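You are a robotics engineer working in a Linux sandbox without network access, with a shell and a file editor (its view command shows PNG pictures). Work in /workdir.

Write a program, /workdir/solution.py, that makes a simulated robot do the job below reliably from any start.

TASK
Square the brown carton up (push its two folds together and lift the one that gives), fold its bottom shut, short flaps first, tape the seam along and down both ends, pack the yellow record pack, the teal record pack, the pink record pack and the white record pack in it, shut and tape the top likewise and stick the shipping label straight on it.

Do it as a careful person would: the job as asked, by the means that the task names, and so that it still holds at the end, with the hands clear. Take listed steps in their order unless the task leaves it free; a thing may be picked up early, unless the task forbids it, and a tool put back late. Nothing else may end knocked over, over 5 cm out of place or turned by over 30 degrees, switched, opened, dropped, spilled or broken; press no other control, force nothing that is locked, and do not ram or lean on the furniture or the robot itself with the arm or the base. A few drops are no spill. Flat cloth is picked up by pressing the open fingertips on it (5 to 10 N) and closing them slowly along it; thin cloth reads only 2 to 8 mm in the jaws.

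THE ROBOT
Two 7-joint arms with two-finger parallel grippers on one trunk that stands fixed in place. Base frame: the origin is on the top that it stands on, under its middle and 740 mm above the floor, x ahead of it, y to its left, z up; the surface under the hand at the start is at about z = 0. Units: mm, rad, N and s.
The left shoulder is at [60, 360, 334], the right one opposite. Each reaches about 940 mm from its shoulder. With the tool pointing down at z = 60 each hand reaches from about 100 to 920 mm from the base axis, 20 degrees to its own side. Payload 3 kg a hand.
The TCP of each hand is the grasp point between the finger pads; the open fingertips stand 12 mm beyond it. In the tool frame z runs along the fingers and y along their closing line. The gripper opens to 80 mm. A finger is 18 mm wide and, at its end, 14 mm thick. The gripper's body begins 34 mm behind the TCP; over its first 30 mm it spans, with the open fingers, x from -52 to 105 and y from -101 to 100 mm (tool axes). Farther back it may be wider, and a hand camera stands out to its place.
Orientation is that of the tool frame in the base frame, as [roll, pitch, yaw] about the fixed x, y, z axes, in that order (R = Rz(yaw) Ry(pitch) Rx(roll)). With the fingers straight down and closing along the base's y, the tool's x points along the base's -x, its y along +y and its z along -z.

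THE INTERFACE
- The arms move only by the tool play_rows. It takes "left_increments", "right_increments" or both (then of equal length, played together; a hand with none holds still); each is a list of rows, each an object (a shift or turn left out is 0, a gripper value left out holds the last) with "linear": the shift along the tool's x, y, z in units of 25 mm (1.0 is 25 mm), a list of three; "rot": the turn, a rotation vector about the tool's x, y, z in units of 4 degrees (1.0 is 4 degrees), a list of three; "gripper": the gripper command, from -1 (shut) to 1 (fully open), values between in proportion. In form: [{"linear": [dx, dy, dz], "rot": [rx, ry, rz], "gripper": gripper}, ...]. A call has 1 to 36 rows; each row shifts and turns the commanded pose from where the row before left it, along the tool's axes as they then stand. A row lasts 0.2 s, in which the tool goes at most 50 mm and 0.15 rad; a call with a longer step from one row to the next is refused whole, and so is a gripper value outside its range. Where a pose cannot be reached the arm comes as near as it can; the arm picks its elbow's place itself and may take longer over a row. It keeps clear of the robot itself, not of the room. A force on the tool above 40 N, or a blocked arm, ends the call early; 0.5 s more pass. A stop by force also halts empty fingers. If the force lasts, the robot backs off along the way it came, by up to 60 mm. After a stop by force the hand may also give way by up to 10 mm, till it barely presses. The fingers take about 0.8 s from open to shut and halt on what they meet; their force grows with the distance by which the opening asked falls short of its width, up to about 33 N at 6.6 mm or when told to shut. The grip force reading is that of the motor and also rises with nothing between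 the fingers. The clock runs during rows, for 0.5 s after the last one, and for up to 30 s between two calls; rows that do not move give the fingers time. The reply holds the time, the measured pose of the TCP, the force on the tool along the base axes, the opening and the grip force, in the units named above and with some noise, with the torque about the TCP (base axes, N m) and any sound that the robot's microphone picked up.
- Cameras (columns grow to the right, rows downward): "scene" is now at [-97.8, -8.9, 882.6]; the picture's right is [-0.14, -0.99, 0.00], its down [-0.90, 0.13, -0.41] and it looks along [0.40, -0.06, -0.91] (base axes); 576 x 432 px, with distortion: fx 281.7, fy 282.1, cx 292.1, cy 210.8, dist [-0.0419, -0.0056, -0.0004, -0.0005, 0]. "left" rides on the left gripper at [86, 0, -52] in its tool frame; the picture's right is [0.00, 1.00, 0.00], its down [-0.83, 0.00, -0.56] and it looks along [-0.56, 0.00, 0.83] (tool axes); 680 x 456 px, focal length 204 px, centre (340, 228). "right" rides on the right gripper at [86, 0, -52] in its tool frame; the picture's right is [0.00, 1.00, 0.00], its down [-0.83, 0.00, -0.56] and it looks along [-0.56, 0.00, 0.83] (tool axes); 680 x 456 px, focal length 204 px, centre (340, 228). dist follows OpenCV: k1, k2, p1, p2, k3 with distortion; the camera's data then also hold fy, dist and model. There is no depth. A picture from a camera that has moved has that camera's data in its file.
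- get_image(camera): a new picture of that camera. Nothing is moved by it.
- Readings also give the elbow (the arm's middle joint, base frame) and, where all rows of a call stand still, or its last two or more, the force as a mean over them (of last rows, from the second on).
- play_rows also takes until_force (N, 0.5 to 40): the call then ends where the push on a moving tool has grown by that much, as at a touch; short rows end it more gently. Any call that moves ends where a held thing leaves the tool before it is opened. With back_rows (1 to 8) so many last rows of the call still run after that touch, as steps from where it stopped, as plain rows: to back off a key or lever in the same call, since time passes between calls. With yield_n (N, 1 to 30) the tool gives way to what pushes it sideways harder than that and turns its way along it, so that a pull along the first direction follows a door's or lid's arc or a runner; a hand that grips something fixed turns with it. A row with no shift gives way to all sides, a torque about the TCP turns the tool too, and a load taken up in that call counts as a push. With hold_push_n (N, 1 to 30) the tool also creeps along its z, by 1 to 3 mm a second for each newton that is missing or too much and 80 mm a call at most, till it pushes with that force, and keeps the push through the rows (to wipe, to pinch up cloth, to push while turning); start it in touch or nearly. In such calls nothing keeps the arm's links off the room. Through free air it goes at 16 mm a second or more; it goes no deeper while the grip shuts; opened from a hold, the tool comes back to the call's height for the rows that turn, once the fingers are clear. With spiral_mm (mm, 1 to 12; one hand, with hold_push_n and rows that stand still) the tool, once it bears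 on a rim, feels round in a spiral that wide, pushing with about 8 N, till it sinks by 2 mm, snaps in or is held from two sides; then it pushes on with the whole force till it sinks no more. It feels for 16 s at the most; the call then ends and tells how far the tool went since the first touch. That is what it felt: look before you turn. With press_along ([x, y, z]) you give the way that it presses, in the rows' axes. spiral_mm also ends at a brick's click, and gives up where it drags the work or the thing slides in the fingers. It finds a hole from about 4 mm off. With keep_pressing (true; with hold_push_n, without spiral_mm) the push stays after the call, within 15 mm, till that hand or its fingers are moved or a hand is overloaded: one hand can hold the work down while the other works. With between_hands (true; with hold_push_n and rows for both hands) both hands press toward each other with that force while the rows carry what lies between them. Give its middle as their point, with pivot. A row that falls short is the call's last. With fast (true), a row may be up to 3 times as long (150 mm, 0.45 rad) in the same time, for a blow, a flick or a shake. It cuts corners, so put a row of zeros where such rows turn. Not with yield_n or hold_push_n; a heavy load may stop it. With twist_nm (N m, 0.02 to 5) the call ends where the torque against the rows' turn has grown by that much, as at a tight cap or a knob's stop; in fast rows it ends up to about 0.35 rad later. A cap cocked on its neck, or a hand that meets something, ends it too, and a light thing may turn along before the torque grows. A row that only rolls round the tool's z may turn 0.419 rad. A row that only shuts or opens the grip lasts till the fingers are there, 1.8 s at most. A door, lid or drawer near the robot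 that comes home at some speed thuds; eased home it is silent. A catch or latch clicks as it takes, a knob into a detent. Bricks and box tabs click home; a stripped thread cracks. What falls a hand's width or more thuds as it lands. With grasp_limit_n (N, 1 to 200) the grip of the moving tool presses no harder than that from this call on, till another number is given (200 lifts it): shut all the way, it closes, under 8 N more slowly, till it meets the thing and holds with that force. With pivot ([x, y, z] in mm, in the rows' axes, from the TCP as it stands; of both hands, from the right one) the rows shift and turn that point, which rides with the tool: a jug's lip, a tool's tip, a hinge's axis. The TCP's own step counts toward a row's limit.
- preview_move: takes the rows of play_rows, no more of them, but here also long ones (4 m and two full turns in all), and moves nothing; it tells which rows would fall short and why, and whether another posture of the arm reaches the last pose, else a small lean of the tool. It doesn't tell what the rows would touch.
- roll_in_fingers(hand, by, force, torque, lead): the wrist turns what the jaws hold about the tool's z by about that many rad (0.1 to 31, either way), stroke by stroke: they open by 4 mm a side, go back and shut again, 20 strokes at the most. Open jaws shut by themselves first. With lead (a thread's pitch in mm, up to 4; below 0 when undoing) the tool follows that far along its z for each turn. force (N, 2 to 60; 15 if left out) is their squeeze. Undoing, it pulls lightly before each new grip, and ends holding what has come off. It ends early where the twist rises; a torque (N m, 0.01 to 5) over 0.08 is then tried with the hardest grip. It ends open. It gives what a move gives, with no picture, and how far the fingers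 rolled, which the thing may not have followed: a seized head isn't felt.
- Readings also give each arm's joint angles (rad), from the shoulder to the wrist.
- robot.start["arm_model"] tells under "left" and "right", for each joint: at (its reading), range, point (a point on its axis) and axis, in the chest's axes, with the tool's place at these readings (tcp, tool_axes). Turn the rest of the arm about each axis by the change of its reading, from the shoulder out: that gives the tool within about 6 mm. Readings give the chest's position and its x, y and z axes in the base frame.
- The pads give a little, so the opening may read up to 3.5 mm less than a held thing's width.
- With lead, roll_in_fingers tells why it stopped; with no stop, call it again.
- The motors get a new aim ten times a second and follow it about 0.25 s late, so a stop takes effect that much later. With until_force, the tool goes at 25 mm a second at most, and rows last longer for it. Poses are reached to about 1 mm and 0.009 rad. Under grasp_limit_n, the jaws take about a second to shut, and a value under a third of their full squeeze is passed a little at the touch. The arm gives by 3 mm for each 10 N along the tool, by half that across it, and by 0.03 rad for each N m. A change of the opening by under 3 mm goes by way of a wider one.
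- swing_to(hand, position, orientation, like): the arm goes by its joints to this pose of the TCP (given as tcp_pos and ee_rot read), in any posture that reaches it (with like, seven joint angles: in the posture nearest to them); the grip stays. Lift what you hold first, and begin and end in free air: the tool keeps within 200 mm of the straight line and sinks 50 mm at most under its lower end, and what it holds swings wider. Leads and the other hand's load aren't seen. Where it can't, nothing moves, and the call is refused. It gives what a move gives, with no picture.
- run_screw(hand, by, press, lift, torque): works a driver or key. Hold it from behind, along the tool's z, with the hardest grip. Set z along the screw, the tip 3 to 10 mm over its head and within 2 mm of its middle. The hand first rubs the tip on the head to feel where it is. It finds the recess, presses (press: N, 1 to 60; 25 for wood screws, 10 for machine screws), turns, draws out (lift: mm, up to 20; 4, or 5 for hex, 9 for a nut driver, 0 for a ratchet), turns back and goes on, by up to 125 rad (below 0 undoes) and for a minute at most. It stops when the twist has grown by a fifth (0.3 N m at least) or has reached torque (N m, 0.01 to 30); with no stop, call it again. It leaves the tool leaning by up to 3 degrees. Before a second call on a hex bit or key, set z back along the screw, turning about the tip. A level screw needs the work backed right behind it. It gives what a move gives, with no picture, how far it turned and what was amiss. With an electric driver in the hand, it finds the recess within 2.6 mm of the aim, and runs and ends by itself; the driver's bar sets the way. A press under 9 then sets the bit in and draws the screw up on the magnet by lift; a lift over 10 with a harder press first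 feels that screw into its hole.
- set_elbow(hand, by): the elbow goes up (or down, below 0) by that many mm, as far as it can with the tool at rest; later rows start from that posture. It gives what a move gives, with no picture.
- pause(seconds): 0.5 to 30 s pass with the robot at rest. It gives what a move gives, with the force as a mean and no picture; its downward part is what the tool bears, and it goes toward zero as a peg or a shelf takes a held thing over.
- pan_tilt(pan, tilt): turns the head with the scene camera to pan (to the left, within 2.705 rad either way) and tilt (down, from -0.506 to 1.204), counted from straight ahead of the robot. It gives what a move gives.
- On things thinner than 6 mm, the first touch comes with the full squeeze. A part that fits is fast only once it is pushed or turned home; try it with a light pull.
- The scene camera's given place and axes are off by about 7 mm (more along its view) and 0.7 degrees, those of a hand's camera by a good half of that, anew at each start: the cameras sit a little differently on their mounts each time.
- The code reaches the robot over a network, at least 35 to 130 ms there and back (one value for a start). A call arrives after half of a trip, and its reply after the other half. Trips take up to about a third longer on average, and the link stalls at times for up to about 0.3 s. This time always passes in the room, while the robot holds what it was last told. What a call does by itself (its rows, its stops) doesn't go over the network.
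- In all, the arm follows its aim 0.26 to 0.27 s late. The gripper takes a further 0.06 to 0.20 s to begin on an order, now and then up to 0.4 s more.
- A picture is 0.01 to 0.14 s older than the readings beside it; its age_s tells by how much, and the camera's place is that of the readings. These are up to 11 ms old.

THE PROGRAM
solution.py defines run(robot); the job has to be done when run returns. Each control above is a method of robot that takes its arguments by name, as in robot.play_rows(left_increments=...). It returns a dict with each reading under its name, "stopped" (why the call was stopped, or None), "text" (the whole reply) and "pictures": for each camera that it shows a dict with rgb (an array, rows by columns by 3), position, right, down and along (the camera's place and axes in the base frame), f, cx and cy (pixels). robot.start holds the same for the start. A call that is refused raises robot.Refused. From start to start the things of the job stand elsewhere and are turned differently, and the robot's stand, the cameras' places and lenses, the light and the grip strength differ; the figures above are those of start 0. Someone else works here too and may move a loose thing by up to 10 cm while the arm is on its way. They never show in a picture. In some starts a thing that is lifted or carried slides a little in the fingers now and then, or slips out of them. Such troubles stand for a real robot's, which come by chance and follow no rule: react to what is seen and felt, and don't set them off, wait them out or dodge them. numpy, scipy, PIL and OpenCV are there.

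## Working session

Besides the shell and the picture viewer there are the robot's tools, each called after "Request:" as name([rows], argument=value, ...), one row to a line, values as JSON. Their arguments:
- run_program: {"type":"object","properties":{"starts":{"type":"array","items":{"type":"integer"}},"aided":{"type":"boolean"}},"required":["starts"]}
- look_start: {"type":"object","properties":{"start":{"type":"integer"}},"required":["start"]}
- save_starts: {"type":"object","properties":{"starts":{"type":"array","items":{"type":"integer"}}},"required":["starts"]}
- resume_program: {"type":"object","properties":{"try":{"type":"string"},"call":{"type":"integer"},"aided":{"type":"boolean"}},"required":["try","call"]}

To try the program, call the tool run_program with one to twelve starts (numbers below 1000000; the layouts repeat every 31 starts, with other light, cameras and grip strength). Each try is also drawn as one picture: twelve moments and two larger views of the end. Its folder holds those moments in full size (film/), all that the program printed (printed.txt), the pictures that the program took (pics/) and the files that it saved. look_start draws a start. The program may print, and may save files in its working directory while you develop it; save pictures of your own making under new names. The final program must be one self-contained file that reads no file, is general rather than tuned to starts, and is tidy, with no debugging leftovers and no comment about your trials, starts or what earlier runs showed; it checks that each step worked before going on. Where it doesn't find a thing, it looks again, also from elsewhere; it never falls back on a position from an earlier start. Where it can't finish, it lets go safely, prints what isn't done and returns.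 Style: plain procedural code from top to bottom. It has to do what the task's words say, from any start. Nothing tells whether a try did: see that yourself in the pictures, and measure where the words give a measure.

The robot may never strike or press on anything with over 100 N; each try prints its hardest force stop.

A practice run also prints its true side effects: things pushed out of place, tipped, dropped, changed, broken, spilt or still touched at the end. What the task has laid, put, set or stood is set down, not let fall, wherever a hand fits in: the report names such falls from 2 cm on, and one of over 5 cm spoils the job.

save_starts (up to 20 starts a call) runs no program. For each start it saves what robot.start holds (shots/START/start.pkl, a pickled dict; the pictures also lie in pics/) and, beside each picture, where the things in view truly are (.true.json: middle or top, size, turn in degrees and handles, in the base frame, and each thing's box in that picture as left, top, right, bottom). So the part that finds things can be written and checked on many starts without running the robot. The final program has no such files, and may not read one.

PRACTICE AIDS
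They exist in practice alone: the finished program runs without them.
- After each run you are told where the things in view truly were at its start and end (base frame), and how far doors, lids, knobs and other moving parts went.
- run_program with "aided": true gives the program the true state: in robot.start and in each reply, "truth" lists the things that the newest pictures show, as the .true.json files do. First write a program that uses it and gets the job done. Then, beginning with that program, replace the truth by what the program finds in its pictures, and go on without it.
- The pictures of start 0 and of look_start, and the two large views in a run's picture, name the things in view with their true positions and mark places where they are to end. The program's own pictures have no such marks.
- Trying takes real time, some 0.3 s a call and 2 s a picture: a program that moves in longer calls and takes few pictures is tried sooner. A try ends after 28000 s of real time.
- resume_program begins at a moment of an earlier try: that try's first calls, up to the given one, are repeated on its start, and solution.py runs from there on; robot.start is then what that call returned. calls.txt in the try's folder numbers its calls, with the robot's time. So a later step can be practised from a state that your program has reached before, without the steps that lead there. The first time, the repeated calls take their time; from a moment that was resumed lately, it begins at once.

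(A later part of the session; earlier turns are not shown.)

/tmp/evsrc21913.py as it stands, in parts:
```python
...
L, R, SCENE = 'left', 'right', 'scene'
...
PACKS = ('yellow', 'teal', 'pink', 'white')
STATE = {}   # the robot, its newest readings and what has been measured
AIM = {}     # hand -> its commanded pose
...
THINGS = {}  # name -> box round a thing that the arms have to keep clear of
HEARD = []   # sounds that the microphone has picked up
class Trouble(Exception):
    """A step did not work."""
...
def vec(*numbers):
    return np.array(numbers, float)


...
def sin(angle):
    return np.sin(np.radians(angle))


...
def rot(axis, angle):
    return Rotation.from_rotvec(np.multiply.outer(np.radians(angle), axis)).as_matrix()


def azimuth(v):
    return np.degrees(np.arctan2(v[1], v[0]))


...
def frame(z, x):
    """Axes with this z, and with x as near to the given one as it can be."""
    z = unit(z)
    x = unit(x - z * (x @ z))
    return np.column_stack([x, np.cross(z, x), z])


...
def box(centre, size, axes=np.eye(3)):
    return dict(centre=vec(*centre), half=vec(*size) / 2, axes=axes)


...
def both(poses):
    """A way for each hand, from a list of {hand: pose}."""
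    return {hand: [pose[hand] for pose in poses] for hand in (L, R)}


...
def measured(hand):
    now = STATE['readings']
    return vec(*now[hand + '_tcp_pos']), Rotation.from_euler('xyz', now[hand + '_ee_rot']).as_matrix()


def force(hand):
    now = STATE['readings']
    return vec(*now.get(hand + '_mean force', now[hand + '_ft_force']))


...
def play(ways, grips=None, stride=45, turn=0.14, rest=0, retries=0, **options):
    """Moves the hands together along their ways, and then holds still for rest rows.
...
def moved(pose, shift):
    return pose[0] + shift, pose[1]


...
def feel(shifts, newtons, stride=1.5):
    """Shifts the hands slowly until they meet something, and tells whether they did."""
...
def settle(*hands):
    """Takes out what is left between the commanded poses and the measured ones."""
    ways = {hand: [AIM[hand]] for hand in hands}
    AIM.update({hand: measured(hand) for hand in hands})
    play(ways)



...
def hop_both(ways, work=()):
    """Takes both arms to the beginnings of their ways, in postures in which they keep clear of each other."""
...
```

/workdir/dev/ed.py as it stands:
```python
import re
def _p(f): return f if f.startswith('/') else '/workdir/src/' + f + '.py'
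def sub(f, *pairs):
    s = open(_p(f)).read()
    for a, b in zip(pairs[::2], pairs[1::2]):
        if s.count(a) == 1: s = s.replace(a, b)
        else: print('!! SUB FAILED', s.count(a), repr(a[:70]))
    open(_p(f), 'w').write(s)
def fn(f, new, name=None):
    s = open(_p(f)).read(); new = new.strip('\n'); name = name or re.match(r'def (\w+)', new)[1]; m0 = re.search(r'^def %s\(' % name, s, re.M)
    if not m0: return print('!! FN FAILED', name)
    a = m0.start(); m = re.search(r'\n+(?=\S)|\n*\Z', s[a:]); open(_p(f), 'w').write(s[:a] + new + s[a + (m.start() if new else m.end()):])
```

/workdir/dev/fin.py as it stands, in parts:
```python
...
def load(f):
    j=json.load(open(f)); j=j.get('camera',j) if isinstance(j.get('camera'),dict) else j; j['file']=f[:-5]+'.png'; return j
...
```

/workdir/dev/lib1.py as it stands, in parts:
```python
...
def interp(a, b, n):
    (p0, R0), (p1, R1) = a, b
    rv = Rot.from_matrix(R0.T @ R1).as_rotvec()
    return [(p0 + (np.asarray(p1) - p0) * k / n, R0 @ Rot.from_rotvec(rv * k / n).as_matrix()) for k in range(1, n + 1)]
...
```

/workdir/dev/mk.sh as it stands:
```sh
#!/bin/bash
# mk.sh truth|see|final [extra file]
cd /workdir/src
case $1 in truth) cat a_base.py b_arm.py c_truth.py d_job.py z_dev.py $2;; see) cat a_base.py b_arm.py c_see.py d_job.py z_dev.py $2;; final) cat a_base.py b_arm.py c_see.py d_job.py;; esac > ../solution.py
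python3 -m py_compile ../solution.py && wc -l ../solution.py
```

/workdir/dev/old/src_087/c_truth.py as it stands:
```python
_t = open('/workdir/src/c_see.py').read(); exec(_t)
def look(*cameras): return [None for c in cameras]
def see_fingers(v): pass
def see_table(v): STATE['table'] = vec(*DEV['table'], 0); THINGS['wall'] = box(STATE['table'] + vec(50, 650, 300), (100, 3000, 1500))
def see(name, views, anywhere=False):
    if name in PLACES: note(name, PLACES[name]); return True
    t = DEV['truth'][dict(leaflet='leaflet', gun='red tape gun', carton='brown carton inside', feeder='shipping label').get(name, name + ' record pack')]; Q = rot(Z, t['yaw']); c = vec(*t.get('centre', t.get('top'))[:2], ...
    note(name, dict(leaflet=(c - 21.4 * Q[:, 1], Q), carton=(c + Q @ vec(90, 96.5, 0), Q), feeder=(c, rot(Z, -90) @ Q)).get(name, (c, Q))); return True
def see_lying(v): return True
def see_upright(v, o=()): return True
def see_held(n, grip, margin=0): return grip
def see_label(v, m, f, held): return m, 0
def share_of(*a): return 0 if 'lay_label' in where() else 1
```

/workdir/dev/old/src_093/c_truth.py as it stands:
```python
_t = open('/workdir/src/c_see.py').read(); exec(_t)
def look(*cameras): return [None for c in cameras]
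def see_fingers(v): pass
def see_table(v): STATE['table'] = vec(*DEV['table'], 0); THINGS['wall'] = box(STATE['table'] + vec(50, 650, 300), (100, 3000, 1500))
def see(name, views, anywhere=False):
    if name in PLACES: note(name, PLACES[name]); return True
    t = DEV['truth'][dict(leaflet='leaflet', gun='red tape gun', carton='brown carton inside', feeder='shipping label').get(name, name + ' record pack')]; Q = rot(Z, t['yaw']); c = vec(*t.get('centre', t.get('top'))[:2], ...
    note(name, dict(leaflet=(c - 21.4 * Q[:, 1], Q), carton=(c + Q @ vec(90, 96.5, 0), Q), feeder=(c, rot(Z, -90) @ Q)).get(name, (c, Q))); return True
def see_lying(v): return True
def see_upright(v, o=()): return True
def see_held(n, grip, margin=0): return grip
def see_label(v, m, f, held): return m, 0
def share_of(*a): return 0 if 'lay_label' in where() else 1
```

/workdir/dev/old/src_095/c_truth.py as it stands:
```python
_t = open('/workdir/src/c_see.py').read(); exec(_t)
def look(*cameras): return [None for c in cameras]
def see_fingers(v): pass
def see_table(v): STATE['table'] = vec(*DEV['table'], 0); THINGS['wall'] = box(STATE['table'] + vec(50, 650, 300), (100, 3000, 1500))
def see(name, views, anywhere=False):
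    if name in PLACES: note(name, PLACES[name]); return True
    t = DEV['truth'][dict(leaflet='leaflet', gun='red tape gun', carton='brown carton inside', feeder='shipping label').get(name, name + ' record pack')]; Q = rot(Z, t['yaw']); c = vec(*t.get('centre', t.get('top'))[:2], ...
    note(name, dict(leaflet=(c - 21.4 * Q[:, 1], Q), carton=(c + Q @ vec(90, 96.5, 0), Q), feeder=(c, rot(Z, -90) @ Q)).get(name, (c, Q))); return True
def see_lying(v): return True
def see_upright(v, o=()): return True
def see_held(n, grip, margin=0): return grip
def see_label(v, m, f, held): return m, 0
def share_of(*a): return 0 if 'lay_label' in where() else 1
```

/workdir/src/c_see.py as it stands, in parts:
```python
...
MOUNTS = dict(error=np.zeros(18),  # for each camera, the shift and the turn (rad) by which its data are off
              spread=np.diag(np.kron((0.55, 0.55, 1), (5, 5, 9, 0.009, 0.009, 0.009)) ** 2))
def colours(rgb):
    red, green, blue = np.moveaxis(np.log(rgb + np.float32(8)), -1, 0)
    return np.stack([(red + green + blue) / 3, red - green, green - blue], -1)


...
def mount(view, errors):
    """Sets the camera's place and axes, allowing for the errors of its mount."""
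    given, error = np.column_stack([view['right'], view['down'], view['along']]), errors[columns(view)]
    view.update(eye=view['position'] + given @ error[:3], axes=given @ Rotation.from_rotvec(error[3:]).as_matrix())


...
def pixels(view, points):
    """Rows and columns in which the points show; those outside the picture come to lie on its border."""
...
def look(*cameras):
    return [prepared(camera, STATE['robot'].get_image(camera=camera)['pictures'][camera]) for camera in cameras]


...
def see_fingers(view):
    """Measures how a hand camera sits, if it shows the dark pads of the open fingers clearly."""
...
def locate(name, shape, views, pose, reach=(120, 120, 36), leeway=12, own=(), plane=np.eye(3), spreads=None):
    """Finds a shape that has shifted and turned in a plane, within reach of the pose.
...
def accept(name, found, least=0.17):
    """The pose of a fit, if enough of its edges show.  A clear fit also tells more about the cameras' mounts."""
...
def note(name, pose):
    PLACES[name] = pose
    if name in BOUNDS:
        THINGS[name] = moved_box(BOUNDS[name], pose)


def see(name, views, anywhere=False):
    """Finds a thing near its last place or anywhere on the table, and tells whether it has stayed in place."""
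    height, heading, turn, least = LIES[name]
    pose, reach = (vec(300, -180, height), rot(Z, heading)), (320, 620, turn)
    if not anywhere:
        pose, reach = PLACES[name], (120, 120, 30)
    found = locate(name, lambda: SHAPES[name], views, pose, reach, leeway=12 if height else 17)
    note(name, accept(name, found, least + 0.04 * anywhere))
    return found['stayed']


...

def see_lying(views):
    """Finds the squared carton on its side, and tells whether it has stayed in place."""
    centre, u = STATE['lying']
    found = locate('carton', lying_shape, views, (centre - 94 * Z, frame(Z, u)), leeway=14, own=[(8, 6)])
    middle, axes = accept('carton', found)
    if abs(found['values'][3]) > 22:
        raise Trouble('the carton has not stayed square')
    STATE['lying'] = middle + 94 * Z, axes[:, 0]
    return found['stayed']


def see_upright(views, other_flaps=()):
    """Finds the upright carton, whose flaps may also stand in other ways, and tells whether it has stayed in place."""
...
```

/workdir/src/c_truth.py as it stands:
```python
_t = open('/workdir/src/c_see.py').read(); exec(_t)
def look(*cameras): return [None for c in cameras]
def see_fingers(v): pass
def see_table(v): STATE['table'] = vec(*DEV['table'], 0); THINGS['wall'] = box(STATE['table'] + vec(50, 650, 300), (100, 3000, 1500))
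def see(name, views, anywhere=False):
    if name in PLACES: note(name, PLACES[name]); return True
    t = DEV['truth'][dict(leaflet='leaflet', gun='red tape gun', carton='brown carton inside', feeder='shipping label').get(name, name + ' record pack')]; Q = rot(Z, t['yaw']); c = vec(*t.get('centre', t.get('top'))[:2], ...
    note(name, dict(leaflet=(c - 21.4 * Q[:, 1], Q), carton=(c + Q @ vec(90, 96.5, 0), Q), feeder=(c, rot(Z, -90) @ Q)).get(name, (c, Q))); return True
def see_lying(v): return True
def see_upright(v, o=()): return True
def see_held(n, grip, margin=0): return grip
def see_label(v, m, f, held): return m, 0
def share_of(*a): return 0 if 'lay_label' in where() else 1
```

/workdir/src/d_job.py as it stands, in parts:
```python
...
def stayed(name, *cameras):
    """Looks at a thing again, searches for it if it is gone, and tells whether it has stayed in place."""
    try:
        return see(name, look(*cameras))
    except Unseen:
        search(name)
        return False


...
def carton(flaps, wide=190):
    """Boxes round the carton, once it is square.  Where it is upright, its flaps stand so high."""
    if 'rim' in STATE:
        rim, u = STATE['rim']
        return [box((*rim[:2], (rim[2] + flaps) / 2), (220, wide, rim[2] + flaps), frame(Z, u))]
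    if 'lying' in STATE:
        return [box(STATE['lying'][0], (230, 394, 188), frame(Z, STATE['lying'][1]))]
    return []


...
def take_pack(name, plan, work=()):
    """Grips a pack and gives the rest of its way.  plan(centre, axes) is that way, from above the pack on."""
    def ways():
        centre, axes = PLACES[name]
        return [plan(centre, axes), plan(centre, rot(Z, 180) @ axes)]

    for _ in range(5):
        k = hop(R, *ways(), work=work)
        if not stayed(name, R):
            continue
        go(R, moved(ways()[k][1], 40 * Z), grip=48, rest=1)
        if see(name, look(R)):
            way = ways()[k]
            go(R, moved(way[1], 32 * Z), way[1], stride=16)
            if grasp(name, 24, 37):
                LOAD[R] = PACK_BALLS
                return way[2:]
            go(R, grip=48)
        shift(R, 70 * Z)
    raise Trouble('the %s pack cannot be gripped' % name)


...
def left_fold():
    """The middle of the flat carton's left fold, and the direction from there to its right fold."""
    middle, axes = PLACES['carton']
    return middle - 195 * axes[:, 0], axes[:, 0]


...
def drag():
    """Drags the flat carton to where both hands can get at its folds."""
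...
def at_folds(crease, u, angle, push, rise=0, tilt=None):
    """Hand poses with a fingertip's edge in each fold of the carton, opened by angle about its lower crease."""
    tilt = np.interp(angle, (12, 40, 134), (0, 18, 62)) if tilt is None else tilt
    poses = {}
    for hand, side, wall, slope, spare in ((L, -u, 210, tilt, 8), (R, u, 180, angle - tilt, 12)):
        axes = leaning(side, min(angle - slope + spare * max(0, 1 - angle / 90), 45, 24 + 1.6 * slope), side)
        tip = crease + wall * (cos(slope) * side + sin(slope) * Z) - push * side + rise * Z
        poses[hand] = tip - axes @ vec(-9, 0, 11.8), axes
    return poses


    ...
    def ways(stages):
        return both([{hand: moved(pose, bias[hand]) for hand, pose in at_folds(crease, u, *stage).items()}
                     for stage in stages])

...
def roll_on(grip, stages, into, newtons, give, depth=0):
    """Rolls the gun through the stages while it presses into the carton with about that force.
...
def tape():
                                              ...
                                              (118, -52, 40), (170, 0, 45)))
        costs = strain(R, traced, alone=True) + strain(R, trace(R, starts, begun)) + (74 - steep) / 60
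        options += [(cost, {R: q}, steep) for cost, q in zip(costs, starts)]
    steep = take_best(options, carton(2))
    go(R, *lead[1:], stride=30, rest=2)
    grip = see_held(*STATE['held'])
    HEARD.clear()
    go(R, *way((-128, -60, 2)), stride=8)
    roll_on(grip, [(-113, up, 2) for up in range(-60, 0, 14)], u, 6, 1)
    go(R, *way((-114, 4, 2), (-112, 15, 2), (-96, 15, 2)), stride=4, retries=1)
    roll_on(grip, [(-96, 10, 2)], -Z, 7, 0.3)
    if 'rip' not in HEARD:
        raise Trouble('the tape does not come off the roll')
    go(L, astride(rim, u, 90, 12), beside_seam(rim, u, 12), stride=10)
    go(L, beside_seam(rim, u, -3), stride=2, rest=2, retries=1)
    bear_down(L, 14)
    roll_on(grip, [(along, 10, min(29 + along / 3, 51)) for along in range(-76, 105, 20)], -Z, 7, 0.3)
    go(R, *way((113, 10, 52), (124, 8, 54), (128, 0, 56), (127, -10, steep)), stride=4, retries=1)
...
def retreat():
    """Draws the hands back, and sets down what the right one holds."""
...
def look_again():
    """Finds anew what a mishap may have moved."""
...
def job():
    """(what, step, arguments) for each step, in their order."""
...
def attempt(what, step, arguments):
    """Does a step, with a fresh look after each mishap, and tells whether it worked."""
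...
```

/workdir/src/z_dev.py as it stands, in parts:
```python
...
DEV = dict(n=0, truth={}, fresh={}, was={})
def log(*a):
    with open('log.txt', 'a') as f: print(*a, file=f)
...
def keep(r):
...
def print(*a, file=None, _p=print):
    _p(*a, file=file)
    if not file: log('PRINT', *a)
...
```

View /tmp/m.png

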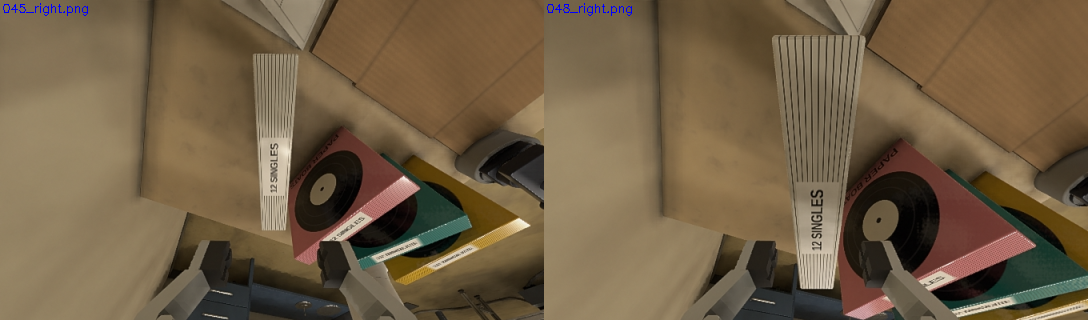

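```bash
cd /workdir/dev; cat > _e.py <<'E'
from ed import *
sub('d_job',
"""    roll_on(grip, [(-113, up, 2) for up in range(-60, 0, 14)], u, 6, 1)
""",
"""    depth = 0
    for _ in range(6):  # the tape is heard as soon as its end sticks
        depth = roll_on(grip, [(-113, -60, 2)], u, 6, 1, depth)
        if 'rip' in HEARD:
            break
    roll_on(grip, [(-113, up, 2) for up in range(-46, 0, 14)], u, 6, 1, depth)
""",
"""        if see(name, look(R)):
            way = ways()[k]""", """        if see(name, look(R), shaded=True):
            way = ways()[k]""")
fn('d_job', '''
def bending(crease, u, stages, bias=None):
    """The hands' ways through these stages of at_folds, each hand shifted by its bias."""
    return both([{hand: moved(pose, bias[hand] if bias else 0) for hand, pose in at_folds(crease, u, *stage).items()}
                 for stage in stages])


def overbend(crease, u, stages, bias=None):
    """Bends the carton on past square, since it springs back, lets it go and looks how it has stayed."""
    easing = [(angle, 0, 0, tilt) for angle, tilt in ((118, 52), (104, 40), (94, 28), (90, 17), (86, 7))]
    play(bending(crease, u, stages, bias), stride=10, turn=0.05, rest=18, retries=1)
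    STATE.update(lying=(crease - 96 * u - 20 * np.cross(Z, u) + 90 * Z, u), skew=8)
    play(bending(crease, u, easing, bias), stride=10, turn=0.05, retries=1)
    play({L: [moved(AIM[L], -12 * u - 8 * Z)], R: [moved(AIM[R], 15 * u + 5 * Z)]}, stride=3)
    play({L: [moved(AIM[L], -70 * u + 60 * Z)], R: [moved(AIM[R], 60 * u + 20 * Z)]}, {L: 80, R: 80})
    see_lying(look(L, R, SCENE))


def open_up():
    """Pushes the flat carton's folds together and lifts the right one."""
    def stages(push):
        return [(angle, np.interp(angle, (10, 35, 90, 134), (push, 2.5, 1.5, -2)))
                for angle in (2, 4, 7, 10, 13, 17, 22, 28, 35, 45, 55, 65, 78, 90, 102, 114, 125, 134)]

    steady = False
    for _ in range(4):
        fold, u = left_fold()
        crease = fold + 210 * u + 20 * np.cross(Z, u) + 4 * Z
        if steady:
            break
        reach_folds(crease, u, [(2, -12, 60), (2, -12)] + stages(7))
        steady = see('carton', look(L, R, SCENE))
    play(bending(crease, u, [(2, -12, 12)]), {L: 0, R: 0})
    settle(L, R)
    play(bending(crease, u, [(2, -9)]), stride=1.5, rest=2)
    bias = {hand: (AIM[hand][0] - measured(hand)[0]) * Z for hand in (L, R)}
    feel({L: 20 * u, R: -20 * u}, 5)
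    for _ in range(3):
        for hand, pose in at_folds(crease, u, 2, 0).items():
            bias[hand] = bias[hand] * Z + u * ((measured(hand)[0] - pose[0]) @ u)
        play(bending(crease, u, [(2, -2), (2, 7)], bias), stride=2, rest=2)
        squeeze = (force(R) - force(L)) @ u / 2
        if squeeze > 14:
            break
    else:
        raise Trouble('the hands do not meet the folds')
    opening = stages(7 + max((25 - squeeze) / 2.8, -2))
    play(bending(crease, u, opening[:7], bias), stride=4, turn=0.05)
    overbend(crease, u, opening[7:], bias)


def bend_again():
    """Takes the carton, which has sprung back too far, by its folds once more."""
    steady = False
    for _ in range(4):
        (centre, u), skew = STATE['lying'], STATE['skew']
        crease = centre + (105 - 90 * sin(skew)) * u + 20 * np.cross(Z, u) - 90 * Z
        ready = [(90 - skew, -25, 60, 0), (90 - skew, -14, 3, 0)]
        stages = [(90 - skew, 1, 3, 0), (75, 2, 3, 0), (90, 2, 3, 0), (102, 2, 2, 8), (112, 2, 0, 24),
                  (121, 1, 0, 40), (129, 0, 0, 54), (135, -2, 0, 62)]
        if steady:
            break
        reach_folds(crease, u, ready + stages, carton(0))
        steady = see_lying(look(L, R, SCENE))
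    play(bending(crease, u, ready), {L: 0, R: 0}, stride=10, rest=2)
    settle(L, R)
    play(bending(crease, u, stages[:1]), stride=3)
    overbend(crease, u, stages[1:])


def square():
    """Squares the carton up, from flat or from half open."""
    if 'lying' not in STATE:
        drag()
        open_up()
    elif STATE['skew'] > 20:
        bend_again()
    if STATE['skew'] > 20:
        raise Trouble('the carton has not stayed square')
''', 'square')
sub('d_job',
'''def overbend(crease, u, stages, bias=None):
    """Bends the carton on past square, since it springs back, lets it go and looks how it has stayed."""
    easing = [(angle, 0, 0, tilt) for angle, tilt in ((118, 52), (104, 40), (94, 28), (90, 17), (86, 7))]
''', '''def reach_folds(crease, u, stages):
    """Takes the arms to the first of the stages, clear of where the carton's near flaps will rise."""
    flaps = box(crease - 40 * u + 170 * np.cross(u, Z) + 156 * Z, (340, 100, 340), rot(Z, azimuth(u)))
    hop_both(bending(crease, u, stages + EASING), [flaps] + carton(0))


def overbend(crease, u, stages, bias=None):
    """Bends the carton on past square, since it springs back, lets it go and looks how it has stayed."""
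''',
"bending(crease, u, easing, bias)", "bending(crease, u, EASING, bias)",
"reach_folds(crease, u, ready + stages, carton(0))", "reach_folds(crease, u, ready + stages)",
'''def bending(crease''', '''EASING = [(angle, 0, 0, tilt) for angle, tilt in ((118, 52), (104, 40), (94, 28), (90, 17), (86, 7))]


def bending(crease''',
"[box(STATE['lying'][0], (230, 394, 188), frame(Z, STATE['lying'][1]))]",
"[box(STATE['lying'][0], (205 + 180 * abs(sin(STATE['skew'])), 394, 188), frame(Z, STATE['lying'][1]))]",
'''    """Hand poses with a fingertip's edge in each fold of the carton, opened by angle about its lower crease."""''',
'''    """Hand poses with a fingertip's edge in each fold of the carton, opened by angle about its lower crease.

    The hands are aimed closer by push and higher by rise, and the carton's lower wall is raised by tilt.
    """''')
fn('c_see', '''
def see_lying(views):
    """Finds the opened carton on its side and how far it is from square, and tells whether it has stayed in place."""
    centre, u = STATE['lying']
    found = locate('carton', lying_shape, views, (centre - 94 * Z, frame(Z, u)), leeway=14, own=[(STATE['skew'], 6)])
    middle, axes = accept('carton', found)
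    STATE.update(lying=(middle + 94 * Z, axes[:, 0]), skew=found['values'][3])
    return found['stayed']
''')
sub('c_see', "def see(name, views, anywhere=False):", "def see(name, views, anywhere=False, shaded=False):",
'''and tells whether it has stayed in place."""
    height, heading''', '''and tells whether it has stayed in place.

    Less of it has to show where the hand shades it.
    """
    height, heading''',
"least + 0.04 * anywhere)", "least + 0.04 * anywhere - 0.07 * shaded)")
sub('c_truth', "def see(name, views, anywhere=False):", "def see(name, views, anywhere=False, shaded=False):")
E
python3 _e.py; cat > exp_s.py <<'E'

def run(robot):
    log(keep(robot.start)); DEV['n']=0
    STATE.update(robot=robot, readings=robot.start); AIM.update({hand: measured(hand) for hand in (L, R)})
    views=look(L,R,SCENE); see_fingers(views[0]); see_fingers(views[1])
    for c in (L,R): STATE[c,'table colour']=STATE[SCENE,'table colour']
    STATE['table']=vec(650,-830,0); THINGS['wall']=box(STATE['table']+vec(50,650,300),(100,3000,1500))
    note('leaflet',(vec(546,-234,0)-21.4*rot(Z,-92)[:,1],rot(Z,-92))); note('feeder',(vec(279,-447,75),rot(Z,-194))); note('gun',(vec(162,-655,29),rot(Z,22)))
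    for n,p in zip(PACKS,((407,-531),(400,-750),(459,-749),(519,-749))): note(n,(vec(*p,92),rot(Z,90)))
    STATE.update(lying=(vec(368,346,94),rot(Z,-91)@X),skew=8)
    for c in (L,R): STATE[c,'table colour']=np.array(TC[c])
    see_lying(views); log('SKEW',STATE['skew'])
    retreat(); look_again()
    for s in job()[6:8]: log('STEP',attempt(*s))
    see_upright(look(L,R,SCENE))
E
cat > _t.py <<'E'
from ev import *
d='/workdir/runs/095_start314/pics/'; TC={}
for n,c in ((1,L),(2,R)):
    j=json.load(open(d+'%03d_%s.json'%(n,c))); v=dict(j,camera=c,rgb=cv2.imread(d+'%03d_%s.png'%(n,c))[:,:,::-1]); v['position']=vec(*v['position']); mount(v,MOUNTS['error'])
    t=np.array([(x,y,0) for x in range(200,600,15) for y in range(-750,400,15)]); r,cc=pixels(v,t); ok=(r>0)&(r<260)&(cc>0)&(cc<679)
    TC[c]=np.median(colours(np.float32(v['rgb']))[r[ok],cc[ok]],0).round(3).tolist()
open('exp_s.py','a').write('TC=%r\n'%TC); print(TC)
E
python3 _t.py; ./mk.sh see /workdir/dev/exp_s.py; awk 'length>120{print FILENAME": "FNR": "length}' ../src/d_job.py ../src/c_see.py
```

```text
{'left': [4.5960001945495605, 0.1850000023841858, 0.35899999737739563], 'right': [4.747000217437744, 0.18000000715255737, 0.3409999907016754]}
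2416 ../solution.py
```

Request:
resume_program(try="095_start314", call=141, aided=true)

```text
start 314: the program ran to its end; ended at 369 s after 52 calls; force stops 0; side effects: none; picture: runs/097_start314/film.png
truly, at the start (base frame, mm): brown carton middle [199.0, -103.0, 2.0], turned -81.0 degrees; yellow record pack middle [137.0, 183.0, 92.0], turned -95.0 degrees; brown carton inside top [103.0, -119.0, 94.0], turned -81.0 degrees; teal record pack middle [203.0, 141.0, 92.0], turned -96.0 degrees; pink record pack middle [292.0, 175.0, 92.0], turned -77.0 degrees; white record pack middle [425.0, 173.0, 92.0], turned -72.0 degrees; shipping label middle [279.0, -447.0, 75.0], turned -104.0 degrees; leaflet middle [546.0, -234.0, 133.0], turned -92.0 degrees; brown carton back top flap middle [375.0, -256.0, 12.0], turned to 0.0 degrees (shut 90.0, open 0.0)
truly, at the end (base frame, mm): brown carton middle [218.0, 44.0, 194.0], turned -86.0 degrees; yellow record pack middle [407.0, -531.0, 92.0], turned 90.0 degrees; brown carton inside top [309.0, 51.0, 291.0], turned -86.0 degrees; teal record pack middle [400.0, -750.0, 92.0], turned 90.0 degrees; white record pack middle [519.0, -749.0, 92.0], turned -90.0 degrees; shipping label middle [279.0, -447.0, 75.0], turned -104.0 degrees; brown carton left wall middle [301.0, 157.0, 194.0], turned to 89.3 degrees (shut 90.0, open 0.0); brown carton right wall middle [317.0, -57.0, 194.0], turned to 89.3 degrees (shut 90.0, open 0.0); brown carton left bottom flap middle [301.0, 157.0, 339.0], turned to 0.0 degrees (shut 90.0, open 0.0); brown carton right bottom flap middle [317.0, -57.0, 339.0], turned to -0.0 degrees (shut 90.0, open 0.0); brown carton left top flap middle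 [301.0, 157.0, 49.0], turned to 0.0 degrees (shut 90.0, open 0.0); brown carton right top flap middle [317.0, -57.0, 49.0], turned to -0.0 degrees (shut 90.0, open 0.0); brown carton back wall middle [401.0, 56.0, 194.0], turned to 90.7 degrees (shut 90.0, open 0.0); brown carton back bottom flap middle [401.0, 56.0, 343.0], turned to 0.1 degrees (shut 90.0, open 0.0); brown carton front bottom flap middle [218.0, 44.0, 343.0], turned to 0.2 degrees (shut 90.0, open 0.0); brown carton back top flap middle [400.0, 56.0, 45.0], turned to 0.7 degrees (shut 90.0, open 0.0)
truly, parts that move: brown carton back top flap turns from 90 (shut) to 0 (open) degrees: 0 at the start, 0 to 0.7 on the way, 0.7 at the end; brown carton left wall turns from 90 (shut) to 0 (open) degrees: 129.5 at the start, 66.6 to 134.9 on the way, 89.3 at the end; brown carton right wall turns from 90 (shut) to 0 (open) degrees: 129.5 at the start, 66.6 to 134.9 on the way, 89.3 at the end; brown carton back wall turns from 90 (shut) to 0 (open) degrees: 50.5 at the start, 45.1 to 113.4 on the way, 90.7 at the end; brown carton left top flap turns from 90 (shut) to 0 (open) degrees: 0 at the start, 0 to 0 on the way, 0 at the end; brown carton right top flap turns from 90 (shut) to 0 (open) degrees: -0 at the start, -0 to -0 on the way, -0 at the end; brown carton front top flap turns from 90 (shut) to 0 (open) degrees: 0.1 at the start, 0 to 0.1 on the way, 0 at the end; brown carton left bottom flap turns from 90 (shut) to 0 (open) degrees: 0 at the start, 0 to 0 on the way, 0 at the end
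```

```bash
cd /workdir/dev; cut -c1-175 ../runs/097_start314/log.txt | head -60
```

```text
bw=113 lw=67 rw=67
    see#3 carton [370. 307.] -92 sh39 [  2. -39.  -1.  23.]
SKEW 22.73106854378411
#4 276 retreat r(383,105,297) F(0,-1,0) w80   
#5 278 retreat l(393,569,159) F(0,1,0) w80   
    see#14 carton [368. 307.] -91 sh50 [-2. -0.  1. 22.]
    see#23 carton [370. 307.] -92 sh42 [ 2.  1. -1. 23.]
#24 313 attempt/square/bend_again l(395,473,14) F(0,0,0) w0 r(384,142,184) F(0,0,0) w0   
#25 314 attempt/square/bend_again/settle l(395,474,15) F(0,-1,0) w0 r(385,144,184) F(0,0,-1) w0   
#26 315 attempt/square/bend_again l(394,460,15) F(0,2,1) w0 r(386,159,184) F(-2,0,0) w0   
#27 323 attempt/square/bend_again/overbend l(391,354,192) F(1,8,4) w0 r(387,168,186) F(0,-4,17) w0 bw=46 box(271,200,139 y-92) lw=134 rw=134  
#28 327 attempt/square/bend_again/overbend l(391,353,191) F(0,4,0) w0 r(386,168,185) F(1,-2,16) w0   
#29 332 attempt/square/bend_again/overbend l(394,459,35) F(0,0,0) w0 r(386,192,191) F(0,0,0) w0 bw=88 lw=92 rw=92  
#30 334 attempt/square/bend_again/overbend l(395,471,26) F(1,0,0) w0 r(386,178,196) F(0,0,0) w0   
#31 335 attempt/square/bend_again/overbend l(397,541,88) F(-1,0,0) w80 r(384,117,215) F(0,0,1) w80   
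    see#34 carton [370. 305.] -91 sh41 [ -0. -28.   1.   0.]
STEP True
    see#43 carton [370. 305.] -91 sh33 [-0.  0.  0.  0.]
#44 352 attempt/stand_up/carry l(372,444,94) F(1,0,0) w80 r(366,166,95) F(0,0,-1) w80   
#45 354 attempt/stand_up/carry l(373,426,94) F(0,8,0) w80 r(368,185,93) F(-1,-9,3) w80   
#46 362 attempt/stand_up/carry l(340,239,210) F(-1,9,-1) w80 r(350,-5,210) F(0,-9,-1) w80 bw=91 box(343,118,304 y-87) lw=89 rw=89  
#47 364 attempt/stand_up/carry l(306,172,211) F(-1,8,-1) w80 r(324,-74,213) F(1,-9,-1) w80 box(311,50,304 y-85)  
#48 366 attempt/stand_up/carry l(306,173,200) F(0,8,0) w80 r(324,-73,200) F(1,-10,3) w80 box(311,51,292 y-85)  
#49 368 attempt/stand_up/carry l(303,214,200) F(0,0,1) w80 r(326,-114,200) F(0,0,0) w80   
STEP True
    see#52 carton [309.  51.] -86 sh39 [-1.  1. -0.  0.  1. -2.  1.]
```

```bash
cd /workdir/dev && cat mk.sh && ./mk.sh final && wc /workdir/solution.py
```

```text
#!/bin/bash
# mk.sh truth|see|final [extra file]
cd /workdir/src
case $1 in truth) cat a_base.py b_arm.py c_truth.py d_job.py z_dev.py $2;; see) cat a_base.py b_arm.py c_see.py d_job.py z_dev.py $2;; final) cat a_base.py b_arm.py c_see.py d_job.py;; esac > ../solution.py
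python3 -m py_compile ../solution.py && wc -l ../solution.py
2322 ../solution.py
  2322  14676 105542 /workdir/solution.py
```

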